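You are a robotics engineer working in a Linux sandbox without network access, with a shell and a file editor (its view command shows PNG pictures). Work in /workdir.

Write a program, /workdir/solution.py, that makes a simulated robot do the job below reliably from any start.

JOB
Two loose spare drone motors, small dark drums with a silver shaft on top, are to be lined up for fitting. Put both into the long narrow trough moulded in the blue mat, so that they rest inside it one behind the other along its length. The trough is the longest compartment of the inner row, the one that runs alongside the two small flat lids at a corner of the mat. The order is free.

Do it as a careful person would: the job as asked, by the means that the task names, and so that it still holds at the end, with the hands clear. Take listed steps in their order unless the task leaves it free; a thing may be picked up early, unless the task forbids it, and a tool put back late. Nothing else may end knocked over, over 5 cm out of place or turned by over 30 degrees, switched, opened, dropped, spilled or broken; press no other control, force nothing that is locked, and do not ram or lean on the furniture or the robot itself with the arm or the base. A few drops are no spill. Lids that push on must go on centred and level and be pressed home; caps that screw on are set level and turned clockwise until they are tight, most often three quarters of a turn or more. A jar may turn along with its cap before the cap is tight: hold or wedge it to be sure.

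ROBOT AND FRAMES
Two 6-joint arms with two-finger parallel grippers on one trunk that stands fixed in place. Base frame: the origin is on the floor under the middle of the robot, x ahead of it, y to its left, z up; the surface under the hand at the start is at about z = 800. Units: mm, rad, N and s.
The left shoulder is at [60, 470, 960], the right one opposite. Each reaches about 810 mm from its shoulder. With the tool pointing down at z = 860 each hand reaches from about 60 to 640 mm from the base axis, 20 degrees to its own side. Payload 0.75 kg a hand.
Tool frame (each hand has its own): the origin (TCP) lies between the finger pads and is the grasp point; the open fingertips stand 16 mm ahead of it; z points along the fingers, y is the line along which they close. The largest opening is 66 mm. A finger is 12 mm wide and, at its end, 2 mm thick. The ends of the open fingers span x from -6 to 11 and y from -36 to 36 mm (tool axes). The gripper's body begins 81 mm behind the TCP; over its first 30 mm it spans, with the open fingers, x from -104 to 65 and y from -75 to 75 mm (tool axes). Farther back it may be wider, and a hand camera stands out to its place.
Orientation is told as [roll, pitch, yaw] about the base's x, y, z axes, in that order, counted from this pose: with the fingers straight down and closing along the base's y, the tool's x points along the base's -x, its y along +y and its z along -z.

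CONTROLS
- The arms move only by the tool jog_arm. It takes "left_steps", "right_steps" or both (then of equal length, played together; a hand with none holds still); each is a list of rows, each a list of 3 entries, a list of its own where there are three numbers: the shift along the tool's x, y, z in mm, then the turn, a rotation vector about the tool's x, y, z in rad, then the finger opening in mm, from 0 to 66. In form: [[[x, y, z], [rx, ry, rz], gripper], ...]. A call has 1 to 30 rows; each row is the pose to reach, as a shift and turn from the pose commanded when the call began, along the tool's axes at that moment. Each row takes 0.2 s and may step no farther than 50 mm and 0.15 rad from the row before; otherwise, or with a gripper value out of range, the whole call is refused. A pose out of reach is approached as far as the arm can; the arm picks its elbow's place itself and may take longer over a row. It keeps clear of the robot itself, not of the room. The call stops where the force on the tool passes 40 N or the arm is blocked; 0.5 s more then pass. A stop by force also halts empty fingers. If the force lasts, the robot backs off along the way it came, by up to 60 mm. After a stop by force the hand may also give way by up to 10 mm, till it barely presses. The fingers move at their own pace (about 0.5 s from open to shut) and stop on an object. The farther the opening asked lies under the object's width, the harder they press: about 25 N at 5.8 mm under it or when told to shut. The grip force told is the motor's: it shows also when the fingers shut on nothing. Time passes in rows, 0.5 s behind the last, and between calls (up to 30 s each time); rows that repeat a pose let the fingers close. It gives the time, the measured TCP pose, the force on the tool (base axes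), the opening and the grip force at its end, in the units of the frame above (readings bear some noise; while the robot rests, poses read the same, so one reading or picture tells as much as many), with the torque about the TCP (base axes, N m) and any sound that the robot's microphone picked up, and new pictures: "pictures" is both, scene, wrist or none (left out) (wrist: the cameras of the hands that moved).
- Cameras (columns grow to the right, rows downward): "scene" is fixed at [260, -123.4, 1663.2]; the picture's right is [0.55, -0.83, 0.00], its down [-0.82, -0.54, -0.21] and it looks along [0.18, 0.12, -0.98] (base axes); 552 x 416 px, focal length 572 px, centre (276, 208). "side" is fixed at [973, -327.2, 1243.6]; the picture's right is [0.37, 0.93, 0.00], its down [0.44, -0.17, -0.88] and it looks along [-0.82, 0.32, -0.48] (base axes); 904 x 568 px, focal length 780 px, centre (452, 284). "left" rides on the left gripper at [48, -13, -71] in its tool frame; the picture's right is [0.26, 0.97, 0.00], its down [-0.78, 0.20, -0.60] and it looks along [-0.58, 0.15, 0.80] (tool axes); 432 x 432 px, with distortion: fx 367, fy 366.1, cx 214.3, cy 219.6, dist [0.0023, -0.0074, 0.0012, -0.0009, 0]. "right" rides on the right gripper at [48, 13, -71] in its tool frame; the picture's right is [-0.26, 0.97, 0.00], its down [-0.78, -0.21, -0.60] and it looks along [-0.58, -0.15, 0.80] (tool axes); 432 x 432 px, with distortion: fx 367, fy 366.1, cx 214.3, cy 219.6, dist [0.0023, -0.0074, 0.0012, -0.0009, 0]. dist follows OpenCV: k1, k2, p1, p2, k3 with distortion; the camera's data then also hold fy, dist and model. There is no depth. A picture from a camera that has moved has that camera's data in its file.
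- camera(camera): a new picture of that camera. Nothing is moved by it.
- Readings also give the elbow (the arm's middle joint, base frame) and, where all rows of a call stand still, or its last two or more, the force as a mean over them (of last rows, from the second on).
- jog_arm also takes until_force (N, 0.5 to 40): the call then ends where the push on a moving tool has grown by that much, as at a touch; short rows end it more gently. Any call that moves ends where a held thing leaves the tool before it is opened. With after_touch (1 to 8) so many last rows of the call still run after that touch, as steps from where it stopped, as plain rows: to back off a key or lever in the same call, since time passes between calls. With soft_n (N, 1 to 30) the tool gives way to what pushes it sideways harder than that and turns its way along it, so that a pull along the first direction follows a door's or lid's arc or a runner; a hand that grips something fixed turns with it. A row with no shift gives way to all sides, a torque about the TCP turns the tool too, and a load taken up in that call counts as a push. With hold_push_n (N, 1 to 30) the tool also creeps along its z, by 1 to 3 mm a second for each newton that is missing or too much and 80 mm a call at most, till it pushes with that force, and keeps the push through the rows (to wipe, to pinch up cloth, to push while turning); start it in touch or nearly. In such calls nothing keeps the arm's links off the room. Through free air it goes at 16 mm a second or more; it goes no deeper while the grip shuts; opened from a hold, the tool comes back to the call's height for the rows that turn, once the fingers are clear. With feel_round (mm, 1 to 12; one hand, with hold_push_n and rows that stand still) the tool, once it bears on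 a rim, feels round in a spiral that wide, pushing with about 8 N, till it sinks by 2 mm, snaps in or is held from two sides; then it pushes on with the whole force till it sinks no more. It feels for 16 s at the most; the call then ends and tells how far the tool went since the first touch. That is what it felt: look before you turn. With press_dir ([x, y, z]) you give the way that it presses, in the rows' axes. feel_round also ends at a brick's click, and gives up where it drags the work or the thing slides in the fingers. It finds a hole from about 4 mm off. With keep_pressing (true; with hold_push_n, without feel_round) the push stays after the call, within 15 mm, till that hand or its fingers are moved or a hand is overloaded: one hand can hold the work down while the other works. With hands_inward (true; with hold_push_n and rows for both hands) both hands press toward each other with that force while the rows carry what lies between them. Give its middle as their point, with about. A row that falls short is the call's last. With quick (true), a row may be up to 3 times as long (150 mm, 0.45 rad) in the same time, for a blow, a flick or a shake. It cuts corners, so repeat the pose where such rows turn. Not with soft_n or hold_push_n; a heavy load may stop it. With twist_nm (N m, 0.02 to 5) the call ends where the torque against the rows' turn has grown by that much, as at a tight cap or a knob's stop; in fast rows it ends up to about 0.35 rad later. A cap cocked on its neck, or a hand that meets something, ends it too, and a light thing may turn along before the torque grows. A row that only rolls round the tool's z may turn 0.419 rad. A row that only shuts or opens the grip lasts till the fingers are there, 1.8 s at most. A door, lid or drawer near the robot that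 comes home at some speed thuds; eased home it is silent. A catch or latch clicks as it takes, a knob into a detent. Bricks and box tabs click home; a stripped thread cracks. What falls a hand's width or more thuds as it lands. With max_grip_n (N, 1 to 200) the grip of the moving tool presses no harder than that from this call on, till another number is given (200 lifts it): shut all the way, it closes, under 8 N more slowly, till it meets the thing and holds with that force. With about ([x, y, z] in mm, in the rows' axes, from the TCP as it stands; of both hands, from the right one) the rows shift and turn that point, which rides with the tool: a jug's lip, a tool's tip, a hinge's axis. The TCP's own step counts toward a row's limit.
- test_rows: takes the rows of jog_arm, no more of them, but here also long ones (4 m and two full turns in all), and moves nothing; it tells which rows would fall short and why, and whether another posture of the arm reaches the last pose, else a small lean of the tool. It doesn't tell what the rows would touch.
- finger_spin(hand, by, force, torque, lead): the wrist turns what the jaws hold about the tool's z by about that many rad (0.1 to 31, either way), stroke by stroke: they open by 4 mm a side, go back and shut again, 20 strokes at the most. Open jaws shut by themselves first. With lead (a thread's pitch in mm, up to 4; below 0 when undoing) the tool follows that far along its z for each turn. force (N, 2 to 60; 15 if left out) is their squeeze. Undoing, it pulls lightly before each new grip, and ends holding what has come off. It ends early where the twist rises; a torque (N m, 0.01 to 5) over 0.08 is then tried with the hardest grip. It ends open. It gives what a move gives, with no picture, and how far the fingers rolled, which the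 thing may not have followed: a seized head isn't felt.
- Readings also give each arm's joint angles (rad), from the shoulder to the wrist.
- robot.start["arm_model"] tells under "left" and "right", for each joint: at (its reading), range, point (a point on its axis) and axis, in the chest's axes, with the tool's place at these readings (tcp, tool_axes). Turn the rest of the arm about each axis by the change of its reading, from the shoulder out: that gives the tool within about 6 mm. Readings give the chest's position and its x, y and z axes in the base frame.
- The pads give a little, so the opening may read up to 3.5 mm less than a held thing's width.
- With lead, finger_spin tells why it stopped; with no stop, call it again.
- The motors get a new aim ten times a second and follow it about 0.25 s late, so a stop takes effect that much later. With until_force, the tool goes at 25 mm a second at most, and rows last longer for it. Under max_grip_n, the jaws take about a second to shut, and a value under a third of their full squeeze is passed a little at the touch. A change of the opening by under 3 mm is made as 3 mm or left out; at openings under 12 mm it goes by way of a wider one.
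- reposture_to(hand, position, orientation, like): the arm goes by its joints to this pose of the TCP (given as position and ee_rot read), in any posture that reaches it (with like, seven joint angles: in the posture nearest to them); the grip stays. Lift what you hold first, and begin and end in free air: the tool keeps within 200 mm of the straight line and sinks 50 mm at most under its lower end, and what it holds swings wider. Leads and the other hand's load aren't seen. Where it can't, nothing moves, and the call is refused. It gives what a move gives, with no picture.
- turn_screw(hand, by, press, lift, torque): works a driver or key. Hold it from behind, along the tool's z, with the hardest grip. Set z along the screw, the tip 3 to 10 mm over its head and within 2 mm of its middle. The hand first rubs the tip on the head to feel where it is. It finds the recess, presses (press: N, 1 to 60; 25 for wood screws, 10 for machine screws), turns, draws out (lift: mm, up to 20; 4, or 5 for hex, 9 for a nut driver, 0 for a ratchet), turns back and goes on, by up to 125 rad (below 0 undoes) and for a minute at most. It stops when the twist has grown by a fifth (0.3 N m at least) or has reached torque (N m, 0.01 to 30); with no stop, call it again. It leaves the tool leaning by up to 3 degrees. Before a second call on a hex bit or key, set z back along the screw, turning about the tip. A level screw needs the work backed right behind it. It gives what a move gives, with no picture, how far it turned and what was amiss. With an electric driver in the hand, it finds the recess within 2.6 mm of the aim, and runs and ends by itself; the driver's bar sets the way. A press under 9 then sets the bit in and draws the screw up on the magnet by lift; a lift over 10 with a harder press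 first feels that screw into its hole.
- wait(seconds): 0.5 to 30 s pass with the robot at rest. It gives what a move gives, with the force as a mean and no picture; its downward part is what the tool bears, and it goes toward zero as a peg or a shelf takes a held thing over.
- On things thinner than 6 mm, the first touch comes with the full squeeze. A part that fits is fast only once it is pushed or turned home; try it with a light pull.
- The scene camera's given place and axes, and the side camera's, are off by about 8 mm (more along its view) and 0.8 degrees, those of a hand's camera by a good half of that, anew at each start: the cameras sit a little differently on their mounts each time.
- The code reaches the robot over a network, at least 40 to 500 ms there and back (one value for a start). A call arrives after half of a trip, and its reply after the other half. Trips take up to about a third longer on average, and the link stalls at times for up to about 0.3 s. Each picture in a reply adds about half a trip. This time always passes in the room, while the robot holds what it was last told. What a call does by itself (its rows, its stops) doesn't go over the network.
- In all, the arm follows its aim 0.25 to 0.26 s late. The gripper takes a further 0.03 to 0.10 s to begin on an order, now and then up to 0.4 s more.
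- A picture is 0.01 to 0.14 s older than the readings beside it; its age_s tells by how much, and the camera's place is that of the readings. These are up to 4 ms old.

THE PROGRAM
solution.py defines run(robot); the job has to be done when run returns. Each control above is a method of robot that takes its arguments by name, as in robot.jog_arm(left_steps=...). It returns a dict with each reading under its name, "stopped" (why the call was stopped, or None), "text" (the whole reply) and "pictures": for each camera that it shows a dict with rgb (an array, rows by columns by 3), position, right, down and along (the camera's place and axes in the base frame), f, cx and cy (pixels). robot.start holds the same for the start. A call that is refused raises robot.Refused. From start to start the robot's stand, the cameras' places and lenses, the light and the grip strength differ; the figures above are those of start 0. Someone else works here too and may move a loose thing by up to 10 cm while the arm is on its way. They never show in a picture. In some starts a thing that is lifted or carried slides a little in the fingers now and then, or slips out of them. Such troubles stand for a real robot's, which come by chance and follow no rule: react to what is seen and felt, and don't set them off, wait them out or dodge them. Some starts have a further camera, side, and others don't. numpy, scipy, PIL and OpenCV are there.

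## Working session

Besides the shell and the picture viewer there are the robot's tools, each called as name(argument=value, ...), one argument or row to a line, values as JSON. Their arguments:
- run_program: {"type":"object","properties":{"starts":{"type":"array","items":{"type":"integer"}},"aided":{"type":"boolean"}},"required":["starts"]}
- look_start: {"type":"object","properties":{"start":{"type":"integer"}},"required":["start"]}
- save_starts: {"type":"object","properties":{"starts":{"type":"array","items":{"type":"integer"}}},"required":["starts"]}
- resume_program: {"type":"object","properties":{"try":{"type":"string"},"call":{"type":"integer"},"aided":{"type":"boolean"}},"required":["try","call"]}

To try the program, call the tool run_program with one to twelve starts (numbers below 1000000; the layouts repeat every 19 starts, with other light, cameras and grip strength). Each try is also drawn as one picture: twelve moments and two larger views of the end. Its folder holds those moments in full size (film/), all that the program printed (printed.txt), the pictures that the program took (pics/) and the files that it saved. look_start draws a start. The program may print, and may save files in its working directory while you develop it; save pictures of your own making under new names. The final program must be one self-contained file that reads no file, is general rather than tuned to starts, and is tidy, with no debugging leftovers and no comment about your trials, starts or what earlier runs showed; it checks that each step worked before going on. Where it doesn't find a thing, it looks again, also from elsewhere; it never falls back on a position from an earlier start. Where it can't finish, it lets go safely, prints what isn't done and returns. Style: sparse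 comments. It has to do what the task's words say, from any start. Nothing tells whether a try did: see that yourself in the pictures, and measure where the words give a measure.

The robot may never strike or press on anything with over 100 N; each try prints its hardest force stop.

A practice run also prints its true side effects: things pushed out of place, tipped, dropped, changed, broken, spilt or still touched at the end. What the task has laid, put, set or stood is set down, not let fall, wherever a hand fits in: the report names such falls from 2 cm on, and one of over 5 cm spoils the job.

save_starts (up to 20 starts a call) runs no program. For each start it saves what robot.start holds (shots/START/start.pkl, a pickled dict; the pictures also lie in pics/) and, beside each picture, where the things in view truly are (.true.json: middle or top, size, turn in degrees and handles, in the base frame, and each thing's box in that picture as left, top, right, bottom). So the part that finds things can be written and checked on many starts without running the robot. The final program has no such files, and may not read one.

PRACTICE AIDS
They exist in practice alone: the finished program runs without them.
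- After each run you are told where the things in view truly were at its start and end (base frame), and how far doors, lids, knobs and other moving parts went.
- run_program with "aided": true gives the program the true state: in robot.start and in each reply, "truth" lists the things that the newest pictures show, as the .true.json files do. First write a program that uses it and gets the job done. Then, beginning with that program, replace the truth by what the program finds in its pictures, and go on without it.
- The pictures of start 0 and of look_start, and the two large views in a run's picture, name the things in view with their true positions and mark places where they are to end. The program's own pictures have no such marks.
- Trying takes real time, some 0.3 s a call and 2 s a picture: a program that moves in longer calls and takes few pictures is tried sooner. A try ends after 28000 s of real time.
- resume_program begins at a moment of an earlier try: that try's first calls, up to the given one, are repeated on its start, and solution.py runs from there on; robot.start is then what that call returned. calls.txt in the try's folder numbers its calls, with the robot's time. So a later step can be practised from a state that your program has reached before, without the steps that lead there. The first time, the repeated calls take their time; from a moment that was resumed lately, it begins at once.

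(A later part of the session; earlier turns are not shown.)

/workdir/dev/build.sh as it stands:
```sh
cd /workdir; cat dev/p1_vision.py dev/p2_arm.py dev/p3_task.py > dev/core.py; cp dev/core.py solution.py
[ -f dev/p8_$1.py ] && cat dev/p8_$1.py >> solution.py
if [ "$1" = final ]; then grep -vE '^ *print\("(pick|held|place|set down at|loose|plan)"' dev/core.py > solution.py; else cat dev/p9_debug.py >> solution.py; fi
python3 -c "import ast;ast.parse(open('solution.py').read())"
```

```bash
cd /workdir; sh dev/build.sh final; grep -c "" solution.py; grep -n "print\|roomy\|pickle" solution.py; md5sum solution.py; cp solution.py dev/final_solution.py
```

```text
945
934:                print(f"Trouble: {trouble}.")
939:                print("Both motors rest in the trough.")
942:            print(f"Trouble: {trouble}.")
945:    print(f"Not done: {job.seated()} of the 2 motors are known to rest in the trough.")
ba1f44805cf42c666284dc70a8c2d499  solution.py
```

run_program(
  starts=[101,202,303,404,505,606,707,808,909,1010,1111,1212],
)

```text
start 101: the program ran to its end; ended at 94 s after 32 calls; force stops 0; side effects: none; picture: runs/016_start101/film.png
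truly, at the start (base frame, mm): spare motor middle [440.0, -40.0, 804.0], turned -90.0 degrees; long mat tray top [536.0, -92.0, 802.0], turned -90.0 degrees; spare motor middle [460.0, -110.0, 804.0], turned -90.0 degrees; spare motor's bell middle [440.0, -40.0, 813.0], turned to -0.0 degrees (shut 0.0, open 360.0); silicone work mat middle [447.0, -225.0, 803.0], turned -90.0 degrees; spare motor's bell middle [460.0, -110.0, 813.0], turned to -0.0 degrees (shut 0.0, open 360.0); outer screw box lid middle [579.0, -39.0, 807.0], turned to -0.0 degrees (shut 0.0, open 150.0); inner screw box lid middle [579.0, -115.0, 807.0], turned to -0.0 degrees (shut 0.0, open 150.0); battery pack middle [660.0, -200.0, 824.0], turned -90.0 degrees; battery pack middle [665.0, 10.0, 824.0], turned -90.0 degrees; black wire of the yellow pack middle [668.0, 85.0, 817.0]; plug of the yellow pack middle [665.0, 137.0, 809.0], turned 0.0 degrees; red wire of the yellow pack middle [677.0, 85.0, 817.0]; black wire of the red pack middle [663.0, -125.0, 817.0]; circuit board middle [650.0, -360.0, 806.0], turned -82.0 degrees; red wire of the red pack middle [672.0, -125.0, 817.0]
truly, at the end (base frame, mm): spare motor middle [538.0, -91.0, 804.0], turned -89.0 degrees; long mat tray top [537.0, -92.0, 802.0], turned -90.0 degrees; spare motor middle [539.0, -152.0, 804.0], turned -88.0 degrees; silicone work mat middle [448.0, -225.0, 803.0], turned -90.0 degrees; spare motor's bell middle [539.0, -152.0, 813.0], turned to -3.3 degrees (shut 0.0, open 360.0); circuit board middle [650.0, -360.0, 806.0], turned -82.0 degrees; circuit board middle [650.0, -410.0, 806.0], turned -90.0 degrees; brass insert middle [645.0, -480.0, 822.0], slid to 0.0 (shut 0.0, open 5.0); nut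 driver middle [650.0, 429.0, 815.0], turned 175.0 degrees; printed camera mount middle [645.0, -480.0, 812.0], turned -90.0 degrees; spare motor's bell middle [538.0, -91.0, 813.0], turned to -1.4 degrees (shut 0.0, open 360.0); inner screw box lid middle [579.0, -115.0, 807.0], turned to -0.0 degrees (shut 0.0, open 150.0); battery pack middle [660.0, -200.0, 824.0], turned -90.0 degrees; throttle stick middle [703.0, 274.0, 861.0], turned to -25.0 degrees (shut -25.0, open 25.0)
truly, parts that move: spare motor's bell turns from 0 (shut) to 360 (open) degrees: -0 at the start, -0 to -0 on the way, 0 at the end; spare motor's bell turns from 0 (shut) to 360 (open) degrees: -0 at the start, -0 to -0 on the way, -0 at the end; outer screw box lid turns from 0 (shut) to 150 (open) degrees: -0 at the start, -0 to -0 on the way, -0 at the end; inner screw box lid turns from 0 (shut) to 150 (open) degrees: -0 at the start, -0 to -0 on the way, -0 at the end; throttle stick turns from -25 (shut) to 25 (open) degrees: -25 at the start, -25 to -25 on the way, -25 at the end; brass insert slides from 0 (shut) to 5 (open) mm: 0 at the start, 0 to 0 on the way, 0 at the end; spare motor's bell turns from 0 (shut) to 360 (open) degrees: 0.8 at the start, 0.8 to 0.8 on the way, 0.8 at the end; spare motor's bell turns from 0 (shut) to 360 (open) degrees: 0.8 at the start, 0.8 to 0.8 on the way, 0.8 at the end
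Both motors rest in the trough.

start 202: the program ran to its end; ended at 136 s after 49 calls; force stops 0; side effects: none; picture: runs/016_start202/film.png
truly, at the start (base frame, mm): spare motor middle [440.0, -40.0, 804.0], turned -90.0 degrees; long mat tray top [536.0, -92.0, 802.0], turned -90.0 degrees; spare motor middle [460.0, -110.0, 804.0], turned -90.0 degrees; spare motor's bell middle [440.0, -40.0, 813.0], turned to -0.0 degrees (shut 0.0, open 360.0); spare motor's bell middle [460.0, -110.0, 813.0], turned to -0.0 degrees (shut 0.0, open 360.0); outer screw box lid middle [579.0, -39.0, 807.0], turned to -0.0 degrees (shut 0.0, open 150.0); silicone work mat middle [447.0, -225.0, 803.0], turned -90.0 degrees; inner screw box lid middle [579.0, -115.0, 807.0], turned to -0.0 degrees (shut 0.0, open 150.0); battery pack middle [665.0, 10.0, 824.0], turned -90.0 degrees; black wire of the yellow pack middle [668.0, 85.0, 817.0]; plug of the yellow pack middle [665.0, 137.0, 809.0], turned 0.0 degrees; red wire of the yellow pack middle [677.0, 85.0, 817.0]; plug of the red pack middle [660.0, -73.0, 809.0], turned 0.0 degrees; pitch stick middle [714.0, 186.0, 863.0], turned to 0.0 degrees (shut -25.0, open 25.0); black wire of the red pack middle [663.0, -125.0, 817.0]; pitch gimbal middle [714.0, 186.0, 839.0], turned to -0.0 degrees (shut -25.0, open 25.0)
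truly, at the end (base frame, mm): spare motor middle [539.0, -151.0, 804.0], turned -69.0 degrees; long mat tray top [537.0, -92.0, 802.0], turned -90.0 degrees; spare motor middle [538.0, -89.0, 804.0], turned -93.0 degrees; silicone work mat middle [448.0, -225.0, 803.0], turned -90.0 degrees; spare motor's bell middle [539.0, -151.0, 813.0], turned to -14.4 degrees (shut 0.0, open 360.0); circuit board middle [650.0, -360.0, 806.0], turned -82.0 degrees; brass insert middle [645.0, -480.0, 822.0], slid to 0.0 (shut 0.0, open 5.0); circuit board middle [650.0, -410.0, 806.0], turned -90.0 degrees; nut driver middle [650.0, 429.0, 815.0], turned 175.0 degrees; printed camera mount middle [645.0, -480.0, 812.0], turned -90.0 degrees; spare motor's bell middle [538.0, -89.0, 813.0], turned to 2.8 degrees (shut 0.0, open 360.0); inner screw box lid middle [579.0, -115.0, 807.0], turned to -0.0 degrees (shut 0.0, open 150.0); battery pack middle [660.0, -200.0, 824.0], turned -90.0 degrees; throttle stick middle [703.0, 274.0, 861.0], turned to -25.0 degrees (shut -25.0, open 25.0)
truly, parts that move: spare motor's bell turns from 0 (shut) to 360 (open) degrees: -0 at the start, -0 to -0 on the way, -0 at the end; spare motor's bell turns from 0 (shut) to 360 (open) degrees: -0 at the start, -0 to 0.4 on the way, 0.4 at the end; outer screw box lid turns from 0 (shut) to 150 (open) degrees: -0 at the start, -0 to -0 on the way, -0 at the end; inner screw box lid turns from 0 (shut) to 150 (open) degrees: -0 at the start, -0 to -0 on the way, -0 at the end; pitch stick turns from -25 (shut) to 25 (open) degrees: 0 at the start, 0 to 0 on the way, 0 at the end; pitch gimbal turns from -25 (shut) to 25 (open) degrees: -0 at the start, -0 to -0 on the way, -0 at the end;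 throttle stick turns from -25 (shut) to 25 (open) degrees: -25 at the start, -25 to -25 on the way, -25 at the end; spare motor's bell turns from 0 (shut) to 360 (open) degrees: 0.4 at the start, 0.4 to 0.4 on the way, 0.4 at the end
Trouble: the motor isn't where it was.
Trouble: the right arm was stopped: stopped in row 8 (right hand): the held thing left the tool; the commanded pose is now the measured one.
Both motors rest in the trough.

start 303: the program ran to its end; ended at 100 s after 34 calls; force stops 0; side effects: none; picture: runs/016_start303/film.png
truly, at the start (base frame, mm): spare motor middle [440.0, 60.0, 804.0], turned -90.0 degrees; long mat tray top [537.0, 8.0, 802.0], turned -90.0 degrees; spare motor middle [460.0, -10.0, 804.0], turned -90.0 degrees; spare motor's bell middle [440.0, 60.0, 813.0], turned to -0.0 degrees (shut 0.0, open 360.0); spare motor's bell middle [460.0, -10.0, 813.0], turned to -0.0 degrees (shut 0.0, open 360.0); silicone work mat middle [447.0, -125.0, 803.0], turned -90.0 degrees; outer screw box lid middle [579.0, 61.0, 807.0], turned to -0.0 degrees (shut 0.0, open 150.0); inner screw box lid middle [579.0, -15.0, 807.0], turned to -0.0 degrees (shut 0.0, open 150.0); battery pack middle [665.0, 110.0, 824.0], turned -90.0 degrees; black wire of the yellow pack middle [668.0, 185.0, 817.0]; red wire of the yellow pack middle [677.0, 185.0, 817.0]; plug of the yellow pack middle [665.0, 237.0, 809.0], turned 0.0 degrees; plug of the red pack middle [660.0, 27.0, 809.0], turned 0.0 degrees; black wire of the red pack middle [663.0, -25.0, 817.0]
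truly, at the end (base frame, mm): spare motor middle [538.0, 68.0, 804.0], turned -87.0 degrees; long mat tray top [537.0, 8.0, 802.0], turned -90.0 degrees; spare motor middle [537.0, -50.0, 804.0], turned -90.0 degrees; silicone work mat middle [448.0, -125.0, 803.0], turned -90.0 degrees; brass insert middle [645.0, -380.0, 822.0], slid to 0.0 (shut 0.0, open 5.0); printed camera mount middle [645.0, -380.0, 812.0], turned -90.0 degrees; circuit board middle [650.0, -310.0, 806.0], turned -90.0 degrees; circuit board middle [650.0, -260.0, 806.0], turned -82.0 degrees; throttle stick middle [703.0, 374.0, 861.0], turned to -25.0 degrees (shut -25.0, open 25.0); spare motor's bell middle [538.0, 68.0, 813.0], turned to -3.4 degrees (shut 0.0, open 360.0); plug of the yellow pack middle [665.0, 237.0, 809.0], turned 0.0 degrees
truly, parts that move: spare motor's bell turns from 0 (shut) to 360 (open) degrees: -0 at the start, -0 to -0 on the way, 0 at the end; spare motor's bell turns from 0 (shut) to 360 (open) degrees: -0 at the start, -0 to -0 on the way, -0 at the end; outer screw box lid turns from 0 (shut) to 150 (open) degrees: -0 at the start, -0 to -0 on the way, -0 at the end; inner screw box lid turns from 0 (shut) to 150 (open) degrees: -0 at the start, -0 to -0 on the way, -0 at the end; throttle stick turns from -25 (shut) to 25 (open) degrees: -25 at the start, -25 to -25 on the way, -25 at the end; spare motor's bell turns from 0 (shut) to 360 (open) degrees: -0.9 at the start, -0.9 to -0.9 on the way, -0.9 at the end; spare motor's bell turns from 0 (shut) to 360 (open) degrees: -1.4 at the start, -1.4 to -1.4 on the way, -1.4 at the end; spare motor's bell turns from 0 (shut) to 360 (open) degrees: -1.4 at the start, -1.4 to -1.4 on the way, -1.4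 at the end
Both motors rest in the trough.

start 404: the program ran to its end; ended at 97 s after 34 calls; force stops 0; side effects: none; picture: runs/016_start404/film.png
truly, at the start (base frame, mm): spare motor middle [440.0, 60.0, 804.0], turned -90.0 degrees; long mat tray top [537.0, 8.0, 802.0], turned -90.0 degrees; spare motor middle [460.0, -10.0, 804.0], turned -90.0 degrees; silicone work mat middle [448.0, -125.0, 803.0], turned -90.0 degrees; spare motor's bell middle [440.0, 60.0, 813.0], turned to -0.0 degrees (shut 0.0, open 360.0); spare motor's bell middle [460.0, -10.0, 813.0], turned to -0.0 degrees (shut 0.0, open 360.0); outer screw box lid middle [579.0, 61.0, 807.0], turned to -0.0 degrees (shut 0.0, open 150.0); inner screw box lid middle [579.0, -14.0, 807.0], turned to -0.0 degrees (shut 0.0, open 150.0)
truly, at the end (base frame, mm): spare motor middle [539.0, 67.0, 804.0], turned -84.0 degrees; long mat tray top [537.0, 8.0, 802.0], turned -90.0 degrees; spare motor middle [540.0, -52.0, 804.0], turned -87.0 degrees; silicone work mat middle [448.0, -125.0, 803.0], turned -90.0 degrees; brass insert middle [645.0, -380.0, 822.0], slid to 0.0 (shut 0.0, open 5.0); printed camera mount middle [645.0, -380.0, 812.0], turned -90.0 degrees; circuit board middle [650.0, -310.0, 806.0], turned -90.0 degrees; circuit board middle [650.0, -260.0, 806.0], turned -82.0 degrees; spare motor's bell middle [539.0, 67.0, 813.0], turned to -5.8 degrees (shut 0.0, open 360.0); plug of the yellow pack middle [665.0, 237.0, 809.0], turned 0.0 degrees
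truly, parts that move: spare motor's bell turns from 0 (shut) to 360 (open) degrees: -0 at the start, -0 to -0 on the way, 0 at the end; spare motor's bell turns from 0 (shut) to 360 (open) degrees: -0 at the start, -0 to -0 on the way, 0 at the end; outer screw box lid turns from 0 (shut) to 150 (open) degrees: -0 at the start, -0 to -0 on the way, -0 at the end; inner screw box lid turns from 0 (shut) to 150 (open) degrees: -0 at the start, -0 to -0 on the way, -0 at the end; throttle stick turns from -25 (shut) to 25 (open) degrees: -25 at the start, -25 to -25 on the way, -25 at the end; spare motor's bell turns from 0 (shut) to 360 (open) degrees: 0.2 at the start, 0.2 to 0.2 on the way, 0.2 at the end; spare motor's bell turns from 0 (shut) to 360 (open) degrees: -1.1 at the start, -1.1 to -1.1 on the way, -1.1 at the end; spare motor's bell turns from 0 (shut) to 360 (open) degrees: -1.1 at the start, -1.1 to -1.1 on the way, -1.1 at the end
Both motors rest in the trough.

start 505: the program ran to its end; ended at 104 s after 37 calls; force stops 0; side effects: none; picture: runs/016_start505/film.png
truly, at the start (base frame, mm): spare motor middle [440.0, 60.0, 804.0], turned -90.0 degrees; long mat tray top [537.0, 8.0, 802.0], turned -90.0 degrees; spare motor middle [460.0, -10.0, 804.0], turned -90.0 degrees; silicone work mat middle [447.0, -125.0, 803.0], turned -90.0 degrees; spare motor's bell middle [440.0, 60.0, 813.0], turned to -0.0 degrees (shut 0.0, open 360.0); spare motor's bell middle [460.0, -10.0, 813.0], turned to -0.0 degrees (shut 0.0, open 360.0); outer screw box lid middle [579.0, 61.0, 807.0], turned to -0.0 degrees (shut 0.0, open 150.0); black wire of the yellow pack middle [668.0, 185.0, 817.0]; plug of the yellow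 pack middle [665.0, 237.0, 809.0], turned 0.0 degrees; inner screw box lid middle [579.0, -15.0, 807.0], turned to -0.0 degrees (shut 0.0, open 150.0); battery pack middle [665.0, 110.0, 824.0], turned -90.0 degrees; red wire of the yellow pack middle [677.0, 185.0, 817.0]; pitch stick middle [714.0, 286.0, 863.0], turned to 0.0 degrees (shut -25.0, open 25.0); pitch gimbal middle [714.0, 286.0, 839.0], turned to -0.0 degrees (shut -25.0, open 25.0); plug of the red pack middle [660.0, 27.0, 809.0], turned 0.0 degrees; throttle stick middle [703.0, 374.0, 861.0], turned to -25.0 degrees (shut -25.0, open 25.0)
truly, at the end (base frame, mm): spare motor middle [538.0, 68.0, 804.0], turned -78.0 degrees; long mat tray top [537.0, 8.0, 802.0], turned -90.0 degrees; spare motor middle [536.0, -51.0, 804.0], turned -92.0 degrees; silicone work mat middle [448.0, -125.0, 803.0], turned -90.0 degrees; printed camera mount middle [645.0, -380.0, 812.0], turned -90.0 degrees; circuit board middle [650.0, -310.0, 806.0], turned -90.0 degrees; circuit board middle [650.0, -260.0, 806.0], turned -82.0 degrees; throttle stick middle [703.0, 374.0, 861.0], turned to -25.0 degrees (shut -25.0, open 25.0); spare motor's bell middle [538.0, 68.0, 813.0], turned to -4.4 degrees (shut 0.0, open 360.0); plug of the yellow pack middle [665.0, 237.0, 809.0], turned 0.0 degrees
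truly, parts that move: spare motor's bell turns from 0 (shut) to 360 (open) degrees: -0 at the start, -0 to -0 on the way, -0 at the end; spare motor's bell turns from 0 (shut) to 360 (open) degrees: -0 at the start, -0 to -0 on the way, 0 at the end; outer screw box lid turns from 0 (shut) to 150 (open) degrees: -0 at the start, -0 to -0 on the way, -0 at the end; inner screw box lid turns from 0 (shut) to 150 (open) degrees: -0 at the start, -0 to -0 on the way, -0 at the end; pitch stick turns from -25 (shut) to 25 (open) degrees: 0 at the start, 0 to 0 on the way, 0 at the end; pitch gimbal turns from -25 (shut) to 25 (open) degrees: -0 at the start, -0 to -0 on the way, -0 at the end; throttle stick turns from -25 (shut) to 25 (open) degrees: -25 at the start, -25 to -25 on the way, -25 at the end; spare motor's bell turns from 0 (shut) to 360 (open) degrees: 0 at the start, 0 to 0 on the way, 0 at the end
Trouble: the motor isn't where it was.
Both motors rest in the trough.

start 606: the program ran to its end; ended at 112 s after 39 calls; force stops 0; side effects: none; picture: runs/016_start606/film.png
truly, at the start (base frame, mm): spare motor middle [440.0, 10.0, 804.0], turned -90.0 degrees; long mat tray top [536.0, -42.0, 802.0], turned -90.0 degrees; spare motor middle [460.0, -60.0, 804.0], turned -90.0 degrees; spare motor's bell middle [440.0, 10.0, 813.0], turned to -0.0 degrees (shut 0.0, open 360.0); spare motor's bell middle [460.0, -60.0, 813.0], turned to -0.0 degrees (shut 0.0, open 360.0); outer screw box lid middle [579.0, 11.0, 807.0], turned to -0.0 degrees (shut 0.0, open 150.0); silicone work mat middle [447.0, -175.0, 803.0], turned -90.0 degrees; inner screw box lid middle [579.0, -65.0, 807.0], turned to -0.0 degrees (shut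 0.0, open 150.0); black wire of the yellow pack middle [668.0, 135.0, 817.0]; battery pack middle [665.0, 60.0, 824.0], turned -90.0 degrees; plug of the yellow pack middle [665.0, 187.0, 809.0], turned 0.0 degrees; red wire of the yellow pack middle [677.0, 135.0, 817.0]; plug of the red pack middle [660.0, -23.0, 809.0], turned 0.0 degrees; pitch stick middle [714.0, 236.0, 863.0], turned to 0.0 degrees (shut -25.0, open 25.0); pitch gimbal middle [714.0, 236.0, 839.0], turned to -0.0 degrees (shut -25.0, open 25.0); black wire of the red pack middle [663.0, -75.0, 817.0]
truly, at the end (base frame, mm): spare motor middle [535.0, -40.0, 804.0], turned -93.0 degrees; long mat tray top [537.0, -42.0, 802.0], turned -90.0 degrees; spare motor middle [538.0, -99.0, 804.0], turned -89.0 degrees; silicone work mat middle [448.0, -175.0, 803.0], turned -90.0 degrees; brass insert middle [645.0, -430.0, 822.0], slid to 0.0 (shut 0.0, open 5.0); printed camera mount middle [645.0, -430.0, 812.0], turned -90.0 degrees; circuit board middle [650.0, -360.0, 806.0], turned -90.0 degrees; spare motor's bell middle [538.0, -99.0, 813.0], turned to -1.4 degrees (shut 0.0, open 360.0); circuit board middle [650.0, -310.0, 806.0], turned -82.0 degrees; nut driver middle [650.0, 479.0, 815.0], turned 175.0 degrees; throttle stick middle [703.0, 324.0, 861.0], turned to -25.0 degrees (shut -25.0, open 25.0)
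truly, parts that move: spare motor's bell turns from 0 (shut) to 360 (open) degrees: -0 at the start, -0 to -0 on the way, -0 at the end; spare motor's bell turns from 0 (shut) to 360 (open) degrees: -0 at the start, -0.9 to -0 on the way, -0.9 at the end; outer screw box lid turns from 0 (shut) to 150 (open) degrees: -0 at the start, -0 to -0 on the way, -0 at the end; inner screw box lid turns from 0 (shut) to 150 (open) degrees: -0 at the start, -0 to -0 on the way, -0 at the end; pitch stick turns from -25 (shut) to 25 (open) degrees: 0 at the start, 0 to 0 on the way, 0 at the end; pitch gimbal turns from -25 (shut) to 25 (open) degrees: -0 at the start, -0 to -0 on the way, -0 at the end; throttle stick turns from -25 (shut) to 25 (open) degrees: -25 at the start, -25 to -25 on the way, -25 at the end; spare motor's bell turns from 0 (shut) to 360 (open) degrees: -0.9 at the start, -0.9 to -0.9 on the way, -0.9 at the end
Trouble: the motor isn't where it was.
Both motors rest in the trough.

start 707: the program ran to its end; ended at 89 s after 31 calls; force stops 0; side effects: none; picture: runs/016_start707/film.png
truly, at the start (base frame, mm): spare motor middle [440.0, 10.0, 804.0], turned -90.0 degrees; long mat tray top [537.0, -42.0, 802.0], turned -90.0 degrees; spare motor middle [460.0, -60.0, 804.0], turned -90.0 degrees; silicone work mat middle [448.0, -175.0, 803.0], turned -90.0 degrees; spare motor's bell middle [440.0, 10.0, 813.0], turned to -0.0 degrees (shut 0.0, open 360.0); spare motor's bell middle [460.0, -60.0, 813.0], turned to -0.0 degrees (shut 0.0, open 360.0); inner screw box lid middle [579.0, -64.0, 807.0], turned to -0.0 degrees (shut 0.0, open 150.0); outer screw box lid middle [579.0, 11.0, 807.0], turned to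 -0.0 degrees (shut 0.0, open 150.0); battery pack middle [660.0, -150.0, 824.0], turned -90.0 degrees; circuit board middle [650.0, -310.0, 806.0], turned -82.0 degrees; black wire of the red pack middle [663.0, -75.0, 817.0]; red wire of the red pack middle [672.0, -75.0, 817.0]; circuit board middle [650.0, -360.0, 806.0], turned -90.0 degrees; battery pack middle [665.0, 60.0, 824.0], turned -90.0 degrees; plug of the red pack middle [660.0, -23.0, 809.0], turned 0.0 degrees; black wire of the yellow pack middle [668.0, 135.0, 817.0]
truly, at the end (base frame, mm): spare motor middle [535.0, -41.0, 804.0], turned -91.0 degrees; long mat tray top [537.0, -42.0, 802.0], turned -90.0 degrees; spare motor middle [538.0, -100.0, 804.0], turned -93.0 degrees; silicone work mat middle [448.0, -175.0, 803.0], turned -90.0 degrees; brass insert middle [645.0, -430.0, 822.0], slid to 0.0 (shut 0.0, open 5.0); printed camera mount middle [645.0, -430.0, 812.0], turned -90.0 degrees; circuit board middle [650.0, -360.0, 806.0], turned -90.0 degrees; circuit board middle [650.0, -310.0, 806.0], turned -82.0 degrees; spare motor's bell middle [538.0, -100.0, 813.0], turned to 2.5 degrees (shut 0.0, open 360.0); nut driver middle [650.0, 479.0, 815.0], turned 175.0 degrees; throttle stick middle [703.0, 324.0, 861.0], turned to -25.0 degrees (shut -25.0, open 25.0)
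truly, parts that move: spare motor's bell turns from 0 (shut) to 360 (open) degrees: -0 at the start, -0.3 to -0 on the way, -0.3 at the end; spare motor's bell turns from 0 (shut) to 360 (open) degrees: -0 at the start, -0 to -0 on the way, -0 at the end; inner screw box lid turns from 0 (shut) to 150 (open) degrees: -0 at the start, -0 to -0 on the way, -0 at the end; outer screw box lid turns from 0 (shut) to 150 (open) degrees: -0 at the start, -0 to -0 on the way, -0 at the end; brass insert slides from 0 (shut) to 5 (open) mm: 0 at the start, 0 to 0 on the way, 0 at the end; throttle stick turns from -25 (shut) to 25 (open) degrees: -25 at the start, -25 to -25 on the way, -25 at the end; spare motor's bell turns from 0 (shut) to 360 (open) degrees: -0.5 at the start, -0.5 to -0.5 on the way, -0.5 at the end; spare motor's bell turns from 0 (shut) to 360 (open) degrees: 2.1 at the start, 2.1 to 2.1 on the way, 2.1 at the end
Both motors rest in the trough.

start 808: the program ran to its end; ended at 165 s after 58 calls; force stops 0; side effects: none; picture: runs/016_start808/film.png
truly, at the start (base frame, mm): spare motor middle [440.0, 10.0, 804.0], turned -90.0 degrees; long mat tray top [537.0, -42.0, 802.0], turned -90.0 degrees; spare motor middle [460.0, -60.0, 804.0], turned -90.0 degrees; spare motor's bell middle [440.0, 10.0, 813.0], turned to -0.0 degrees (shut 0.0, open 360.0); silicone work mat middle [448.0, -175.0, 803.0], turned -90.0 degrees; spare motor's bell middle [460.0, -60.0, 813.0], turned to -0.0 degrees (shut 0.0, open 360.0); outer screw box lid middle [579.0, 11.0, 807.0], turned to -0.0 degrees (shut 0.0, open 150.0); inner screw box lid middle [579.0, -64.0, 807.0], turned to -0.0 degrees (shut 0.0, open 150.0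); battery pack middle [665.0, 60.0, 824.0], turned -90.0 degrees; black wire of the yellow pack middle [668.0, 135.0, 817.0]; plug of the yellow pack middle [665.0, 187.0, 809.0], turned 0.0 degrees; red wire of the yellow pack middle [677.0, 135.0, 817.0]; battery pack middle [660.0, -150.0, 824.0], turned -90.0 degrees; plug of the red pack middle [660.0, -23.0, 809.0], turned 0.0 degrees; black wire of the red pack middle [663.0, -75.0, 817.0]; red wire of the red pack middle [672.0, -75.0, 817.0]
truly, at the end (base frame, mm): spare motor middle [535.0, -52.0, 804.0], turned -95.0 degrees; long mat tray top [537.0, -42.0, 802.0], turned -90.0 degrees; spare motor middle [539.0, -101.0, 804.0], turned -61.0 degrees; silicone work mat middle [448.0, -175.0, 803.0], turned -90.0 degrees; brass insert middle [645.0, -430.0, 822.0], slid to 0.0 (shut 0.0, open 5.0); printed camera mount middle [645.0, -430.0, 812.0], turned -90.0 degrees; circuit board middle [650.0, -360.0, 806.0], turned -90.0 degrees; circuit board middle [650.0, -310.0, 806.0], turned -82.0 degrees; spare motor's bell middle [539.0, -101.0, 813.0], turned to -12.9 degrees (shut 0.0, open 360.0); nut driver middle [650.0, 479.0, 815.0], turned 175.0 degrees; throttle stick middle [703.0, 324.0, 861.0], turned to -25.0 degrees (shut -25.0, open 25.0)
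truly, parts that move: spare motor's bell turns from 0 (shut) to 360 (open) degrees: -0 at the start, -0 to -0 on the way, -0 at the end; spare motor's bell turns from 0 (shut) to 360 (open) degrees: -0 at the start, -0 to -0 on the way, 0 at the end; outer screw box lid turns from 0 (shut) to 150 (open) degrees: -0 at the start, -0 to -0 on the way, -0 at the end; inner screw box lid turns from 0 (shut) to 150 (open) degrees: -0 at the start, -0 to -0 on the way, -0 at the end; throttle stick turns from -25 (shut) to 25 (open) degrees: -25 at the start, -25 to -25 on the way, -25 at the end; spare motor's bell turns from 0 (shut) to 360 (open) degrees: -0.2 at the start, -0.2 to -0.2 on the way, -0.2 at the end; spare motor's bell turns from 0 (shut) to 360 (open) degrees: -0.2 at the start, -0.2 to -0.2 on the way, -0.2 at the end; spare motor's bell turns from 0 (shut) to 360 (open) degrees: -12.4 at the start, -12.4 to -12.4 on the way, -12.4 at the end
Trouble: the right arm was stopped: stopped in row 8 (right hand): the held thing left the tool; the commanded pose is now the measured one.
Trouble: the right arm was stopped: stopped in row 5 (right hand): the held thing left the tool; the commanded pose is now the measured one.
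Both motors rest in the trough.

start 909: the program ran to its end; ended at 119 s after 38 calls; force stops 0; side effects: none; picture: runs/016_start909/film.png
truly, at the start (base frame, mm): spare motor middle [440.0, 60.0, 804.0], turned -90.0 degrees; long mat tray top [537.0, 8.0, 802.0], turned -90.0 degrees; spare motor middle [460.0, -10.0, 804.0], turned -90.0 degrees; spare motor's bell middle [440.0, 60.0, 813.0], turned to -0.0 degrees (shut 0.0, open 360.0); silicone work mat middle [447.0, -125.0, 803.0], turned -90.0 degrees; spare motor's bell middle [460.0, -10.0, 813.0], turned to -0.0 degrees (shut 0.0, open 360.0); outer screw box lid middle [579.0, 61.0, 807.0], turned to -0.0 degrees (shut 0.0, open 150.0); inner screw box lid middle [579.0, -15.0, 807.0], turned to -0.0 degrees (shut 0.0, open 150.0)
truly, at the end (base frame, mm): spare motor middle [537.0, 66.0, 804.0], turned -90.0 degrees; long mat tray top [537.0, 8.0, 802.0], turned -90.0 degrees; spare motor middle [537.0, -52.0, 804.0], turned -90.0 degrees; silicone work mat middle [448.0, -125.0, 803.0], turned -90.0 degrees; brass insert middle [645.0, -380.0, 822.0], slid to 0.0 (shut 0.0, open 5.0); printed camera mount middle [645.0, -380.0, 812.0], turned -90.0 degrees; circuit board middle [650.0, -310.0, 806.0], turned -90.0 degrees; circuit board middle [650.0, -260.0, 806.0], turned -82.0 degrees; spare motor's bell middle [537.0, 66.0, 813.0], turned to -0.5 degrees (shut 0.0, open 360.0)
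truly, parts that move: spare motor's bell turns from 0 (shut) to 360 (open) degrees: -0 at the start, -0 to -0 on the way, -0 at the end; spare motor's bell turns from 0 (shut) to 360 (open) degrees: -0 at the start, -0 to -0 on the way, -0 at the end; outer screw box lid turns from 0 (shut) to 150 (open) degrees: -0 at the start, -0 to -0 on the way, -0 at the end; inner screw box lid turns from 0 (shut) to 150 (open) degrees: -0 at the start, -0 to -0 on the way, -0 at the end; throttle stick turns from -25 (shut) to 25 (open) degrees: -25 at the start, -25 to -25 on the way, -25 at the end; spare motor's bell turns from 0 (shut) to 360 (open) degrees: -0 at the start, -0.5 to -0 on the way, -0.5 at the end; spare motor's bell turns from 0 (shut) to 360 (open) degrees: 0.1 at the start, 0.1 to 0.1 on the way, 0.1 at the end; spare motor's bell turns from 0 (shut) to 360 (open) degrees: 0.2 at the start, 0.2 to 0.2 on the way, 0.2 at the end
Trouble: the motor isn't where it was.
Both motors rest in the trough.

start 1010: the program ran to its end; ended at 201 s after 74 calls; force stops 0; side effects: none; picture: runs/016_start1010/film.png
truly, at the start (base frame, mm): spare motor middle [440.0, -40.0, 804.0], turned -90.0 degrees; long mat tray top [537.0, -92.0, 802.0], turned -90.0 degrees; spare motor middle [460.0, -110.0, 804.0], turned -90.0 degrees; silicone work mat middle [448.0, -225.0, 803.0], turned -90.0 degrees; spare motor's bell middle [460.0, -110.0, 813.0], turned to -0.0 degrees (shut 0.0, open 360.0); spare motor's bell middle [440.0, -40.0, 813.0], turned to -0.0 degrees (shut 0.0, open 360.0); inner screw box lid middle [579.0, -114.0, 807.0], turned to -0.0 degrees (shut 0.0, open 150.0); outer screw box lid middle [579.0, -39.0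, 807.0], turned to -0.0 degrees (shut 0.0, open 150.0); battery pack middle [660.0, -200.0, 824.0], turned -90.0 degrees; black wire of the red pack middle [663.0, -125.0, 817.0]; red wire of the red pack middle [672.0, -125.0, 817.0]; circuit board middle [650.0, -360.0, 806.0], turned -82.0 degrees; plug of the red pack middle [660.0, -73.0, 809.0], turned 0.0 degrees; circuit board middle [650.0, -410.0, 806.0], turned -90.0 degrees; battery pack middle [665.0, 10.0, 824.0], turned -90.0 degrees; battery pack middle [740.0, -170.0, 824.0], turned -90.0 degrees
truly, at the end (base frame, mm): spare motor middle [538.0, -88.0, 804.0], turned -86.0 degrees; long mat tray top [537.0, -92.0, 802.0], turned -90.0 degrees; spare motor middle [538.0, -148.0, 804.0], turned -97.0 degrees; silicone work mat middle [448.0, -225.0, 803.0], turned -90.0 degrees; spare motor's bell middle [538.0, -148.0, 813.0], turned to 2.0 degrees (shut 0.0, open 360.0); circuit board middle [650.0, -360.0, 806.0], turned -82.0 degrees; nut driver middle [650.0, 429.0, 815.0], turned 175.0 degrees; circuit board middle [650.0, -410.0, 806.0], turned -90.0 degrees; printed camera mount middle [645.0, -480.0, 812.0], turned -90.0 degrees; spare motor's bell middle [538.0, -88.0, 813.0], turned to -10.5 degrees (shut 0.0, open 360.0); inner screw box lid middle [579.0, -114.0, 807.0], turned to -0.0 degrees (shut 0.0, open 150.0); battery pack middle [660.0, -200.0, 824.0], turned -90.0 degrees; throttle stick middle [703.0, 274.0, 861.0], turned to -25.0 degrees (shut -25.0, open 25.0)
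truly, parts that move: spare motor's bell turns from 0 (shut) to 360 (open) degrees: -0 at the start, -0 to -0 on the way, 0 at the end; spare motor's bell turns from 0 (shut) to 360 (open) degrees: -0 at the start, -0 to -0 on the way, -0 at the end; inner screw box lid turns from 0 (shut) to 150 (open) degrees: -0 at the start, -0 to -0 on the way, -0 at the end; outer screw box lid turns from 0 (shut) to 150 (open) degrees: -0 at the start, -0 to -0 on the way, -0 at the end; throttle stick turns from -25 (shut) to 25 (open) degrees: -25 at the start, -25 to -25 on the way, -25 at the end; spare motor's bell turns from 0 (shut) to 360 (open) degrees: 0.2 at the start, 0.2 to 0.2 on the way, 0.2 at the end; spare motor's bell turns from 0 (shut) to 360 (open) degrees: 0.2 at the start, 0.2 to 0.2 on the way, 0.2 at the end; spare motor's bell turns from 0 (shut) to 360 (open) degrees: 0.2 at the start, 0.2 to 0.2 on the way, 0.2 at the end
Trouble: the right arm was stopped: stopped in row 1 (right hand): the held thing left the tool; the commanded pose is now the measured one.
Trouble: the right arm was stopped: stopped in row 4 (right hand): the held thing left the tool; the commanded pose is now the measured one.
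Trouble: the motor isn't where it was.
Trouble: the right arm was stopped: stopped in row 9 (right hand): the held thing left the tool; the commanded pose is now the measured one.
Both motors rest in the trough.

start 1111: the program ran to its end; ended at 105 s after 36 calls; force stops 0; side effects: none; picture: runs/016_start1111/film.png
truly, at the start (base frame, mm): spare motor middle [440.0, -40.0, 804.0], turned -90.0 degrees; long mat tray top [537.0, -92.0, 802.0], turned -90.0 degrees; spare motor middle [460.0, -110.0, 804.0], turned -90.0 degrees; spare motor's bell middle [440.0, -40.0, 813.0], turned to -0.0 degrees (shut 0.0, open 360.0); silicone work mat middle [448.0, -225.0, 803.0], turned -90.0 degrees; spare motor's bell middle [460.0, -110.0, 813.0], turned to -0.0 degrees (shut 0.0, open 360.0); outer screw box lid middle [579.0, -39.0, 807.0], turned to -0.0 degrees (shut 0.0, open 150.0); circuit board middle [650.0, -360.0, 806.0], turned -82.0 degrees; battery pack middle [660.0, -200.0, 824.0], turned -90.0 degrees; circuit board middle [650.0, -410.0, 806.0], turned -90.0 degrees; inner screw box lid middle [579.0, -114.0, 807.0], turned to -0.0 degrees (shut 0.0, open 150.0); black wire of the yellow pack middle [668.0, 85.0, 817.0]; plug of the yellow pack middle [665.0, 137.0, 809.0], turned 0.0 degrees; brass insert middle [645.0, -480.0, 822.0], slid to 0.0 (shut 0.0, open 5.0); battery pack middle [665.0, 10.0, 824.0], turned -90.0 degrees; red wire of the yellow pack middle [677.0, 85.0, 817.0]
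truly, at the end (base frame, mm): spare motor middle [538.0, -150.0, 804.0], turned -88.0 degrees; long mat tray top [537.0, -92.0, 802.0], turned -90.0 degrees; spare motor middle [539.0, -95.0, 804.0], turned -107.0 degrees; silicone work mat middle [448.0, -225.0, 803.0], turned -90.0 degrees; spare motor's bell middle [538.0, -150.0, 813.0], turned to -2.7 degrees (shut 0.0, open 360.0); circuit board middle [650.0, -360.0, 806.0], turned -82.0 degrees; circuit board middle [650.0, -410.0, 806.0], turned -90.0 degrees; brass insert middle [645.0, -480.0, 822.0], slid to 0.0 (shut 0.0, open 5.0); spare motor's bell middle [539.0, -95.0, 813.0], turned to 5.4 degrees (shut 0.0, open 360.0); printed camera mount middle [645.0, -480.0, 812.0], turned -90.0 degrees; inner screw box lid middle [579.0, -114.0, 807.0], turned to -0.0 degrees (shut 0.0, open 150.0); battery pack middle [660.0, -200.0, 824.0], turned -90.0 degrees
truly, parts that move: spare motor's bell turns from 0 (shut) to 360 (open) degrees: -0 at the start, -0 to -0 on the way, 0 at the end; spare motor's bell turns from 0 (shut) to 360 (open) degrees: -0 at the start, -0 to -0 on the way, -0 at the end; outer screw box lid turns from 0 (shut) to 150 (open) degrees: -0 at the start, -0 to -0 on the way, -0 at the end; inner screw box lid turns from 0 (shut) to 150 (open) degrees: -0 at the start, -0 to -0 on the way, -0 at the end; brass insert slides from 0 (shut) to 5 (open) mm: 0 at the start, 0 to 0 on the way, 0 at the end; solder reel turns from 0 (shut) to 360 (open) degrees: -0 at the start, -0 to -0 on the way, -0 at the end; throttle stick turns from -25 (shut) to 25 (open) degrees: -25 at the start, -25 to -25 on the way, -25 at the end; spare motor's bell turns from 0 (shut) to 360 (open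) degrees: 0 at the start, 0 to 0 on the way, 0 at the end
Trouble: the motor isn't where it was.
Both motors rest in the trough.

start 1212: the program ran to its end; ended at 157 s after 52 calls; force stops 0; side effects: none; picture: runs/016_start1212/film.png
truly, at the start (base frame, mm): spare motor middle [440.0, 10.0, 804.0], turned -90.0 degrees; long mat tray top [536.0, -42.0, 802.0], turned -90.0 degrees; spare motor middle [460.0, -60.0, 804.0], turned -90.0 degrees; silicone work mat middle [447.0, -175.0, 803.0], turned -90.0 degrees; spare motor's bell middle [460.0, -60.0, 813.0], turned to -0.0 degrees (shut 0.0, open 360.0); spare motor's bell middle [440.0, 10.0, 813.0], turned to -0.0 degrees (shut 0.0, open 360.0); inner screw box lid middle [579.0, -65.0, 807.0], turned to -0.0 degrees (shut 0.0, open 150.0); battery pack middle [660.0, -150.0, 824.0], turned -90.0 degrees; outer screw box lid middle [579.0, 11.0, 807.0], turned to -0.0 degrees (shut 0.0, open 150.0); black wire of the red pack middle [663.0, -75.0, 817.0]; circuit board middle [650.0, -310.0, 806.0], turned -82.0 degrees; red wire of the red pack middle [672.0, -75.0, 817.0]; plug of the red pack middle [660.0, -23.0, 809.0], turned 0.0 degrees; circuit board middle [650.0, -360.0, 806.0], turned -90.0 degrees; battery pack middle [665.0, 60.0, 824.0], turned -90.0 degrees; black wire of the yellow pack middle [668.0, 135.0, 817.0]
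truly, at the end (base frame, mm): spare motor middle [538.0, -37.0, 804.0], turned -95.0 degrees; long mat tray top [537.0, -42.0, 802.0], turned -90.0 degrees; spare motor middle [538.0, -100.0, 804.0], turned -93.0 degrees; silicone work mat middle [448.0, -175.0, 803.0], turned -90.0 degrees; brass insert middle [645.0, -430.0, 822.0], slid to 0.0 (shut 0.0, open 5.0); printed camera mount middle [645.0, -430.0, 812.0], turned -90.0 degrees; circuit board middle [650.0, -360.0, 806.0], turned -90.0 degrees; circuit board middle [650.0, -310.0, 806.0], turned -82.0 degrees; spare motor's bell middle [538.0, -100.0, 813.0], turned to 1.6 degrees (shut 0.0, open 360.0); throttle stick middle [703.0, 324.0, 861.0], turned to -25.0 degrees (shut -25.0, open 25.0)
truly, parts that move: spare motor's bell turns from 0 (shut) to 360 (open) degrees: -0 at the start, -0 to -0 on the way, -0 at the end; spare motor's bell turns from 0 (shut) to 360 (open) degrees: -0 at the start, -0 to -0 on the way, 0 at the end; inner screw box lid turns from 0 (shut) to 150 (open) degrees: -0 at the start, -0 to -0 on the way, -0 at the end; outer screw box lid turns from 0 (shut) to 150 (open) degrees: -0 at the start, -0 to -0 on the way, -0 at the end; brass insert slides from 0 (shut) to 5 (open) mm: 0 at the start, 0 to 0 on the way, 0 at the end; throttle stick turns from -25 (shut) to 25 (open) degrees: -25 at the start, -25 to -25 on the way, -25 at the end; spare motor's bell turns from 0 (shut) to 360 (open) degrees: 0 at the start, 0 to 0.8 on the way, 0.8 at the end; spare motor's bell turns from 0 (shut) to 360 (open) degrees: 0.8 at the start, 0.8 to 0.8 on the way, 0.8 at the end
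Trouble: the motor isn't where it was.
Trouble: the right arm was stopped: stopped in row 7 (right hand): the held thing left the tool; the commanded pose is now the measured one.
Both motors rest in the trough.
```

```bash
cd /workdir && md5sum solution.py dev/final_solution.py && wc -l solution.py && ls runs | tail -15 && ls runs/016_start1010 && cat runs/016_start1010/printed.txt
```

```text
ba1f44805cf42c666284dc70a8c2d499  solution.py
ba1f44805cf42c666284dc70a8c2d499  dev/final_solution.py
945 solution.py
015_start34
015_start44
015_start45
016_start101
016_start1010
016_start1111
016_start1212
016_start202
016_start303
016_start404
016_start505
016_start606
016_start707
016_start808
016_start909
calls.txt
film
film.png
pics
printed.txt
solution.py
Trouble: the right arm was stopped: stopped in row 1 (right hand): the held thing left the tool; the commanded pose is now the measured one.
Trouble: the right arm was stopped: stopped in row 4 (right hand): the held thing left the tool; the commanded pose is now the measured one.
Trouble: the motor isn't where it was.
Trouble: the right arm was stopped: stopped in row 9 (right hand): the held thing left the tool; the commanded pose is now the measured one.
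Both motors rest in the trough.
```

```bash
cd /workdir && for d in runs/016_start*; do echo "== $d"; cat $d/printed.txt; done; grep -nE "open\(|truth|pickle|imwrite|\.save\(|debug|DEBUG" solution.py
```

```text
== runs/016_start101
Both motors rest in the trough.
== runs/016_start1010
Trouble: the right arm was stopped: stopped in row 1 (right hand): the held thing left the tool; the commanded pose is now the measured one.
Trouble: the right arm was stopped: stopped in row 4 (right hand): the held thing left the tool; the commanded pose is now the measured one.
Trouble: the motor isn't where it was.
Trouble: the right arm was stopped: stopped in row 9 (right hand): the held thing left the tool; the commanded pose is now the measured one.
Both motors rest in the trough.
== runs/016_start1111
Trouble: the motor isn't where it was.
Both motors rest in the trough.
== runs/016_start1212
Trouble: the motor isn't where it was.
Trouble: the right arm was stopped: stopped in row 7 (right hand): the held thing left the tool; the commanded pose is now the measured one.
Both motors rest in the trough.
== runs/016_start202
Trouble: the motor isn't where it was.
Trouble: the right arm was stopped: stopped in row 8 (right hand): the held thing left the tool; the commanded pose is now the measured one.
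Both motors rest in the trough.
== runs/016_start303
Both motors rest in the trough.
== runs/016_start404
Both motors rest in the trough.
== runs/016_start505
Trouble: the motor isn't where it was.
Both motors rest in the trough.
== runs/016_start606
Trouble: the motor isn't where it was.
Both motors rest in the trough.
== runs/016_start707
Both motors rest in the trough.
== runs/016_start808
Trouble: the right arm was stopped: stopped in row 8 (right hand): the held thing left the tool; the commanded pose is now the measured one.
Trouble: the right arm was stopped: stopped in row 5 (right hand): the held thing left the tool; the commanded pose is now the measured one.
Both motors rest in the trough.
== runs/016_start909
Trouble: the motor isn't where it was.
Both motors rest in the trough.
```

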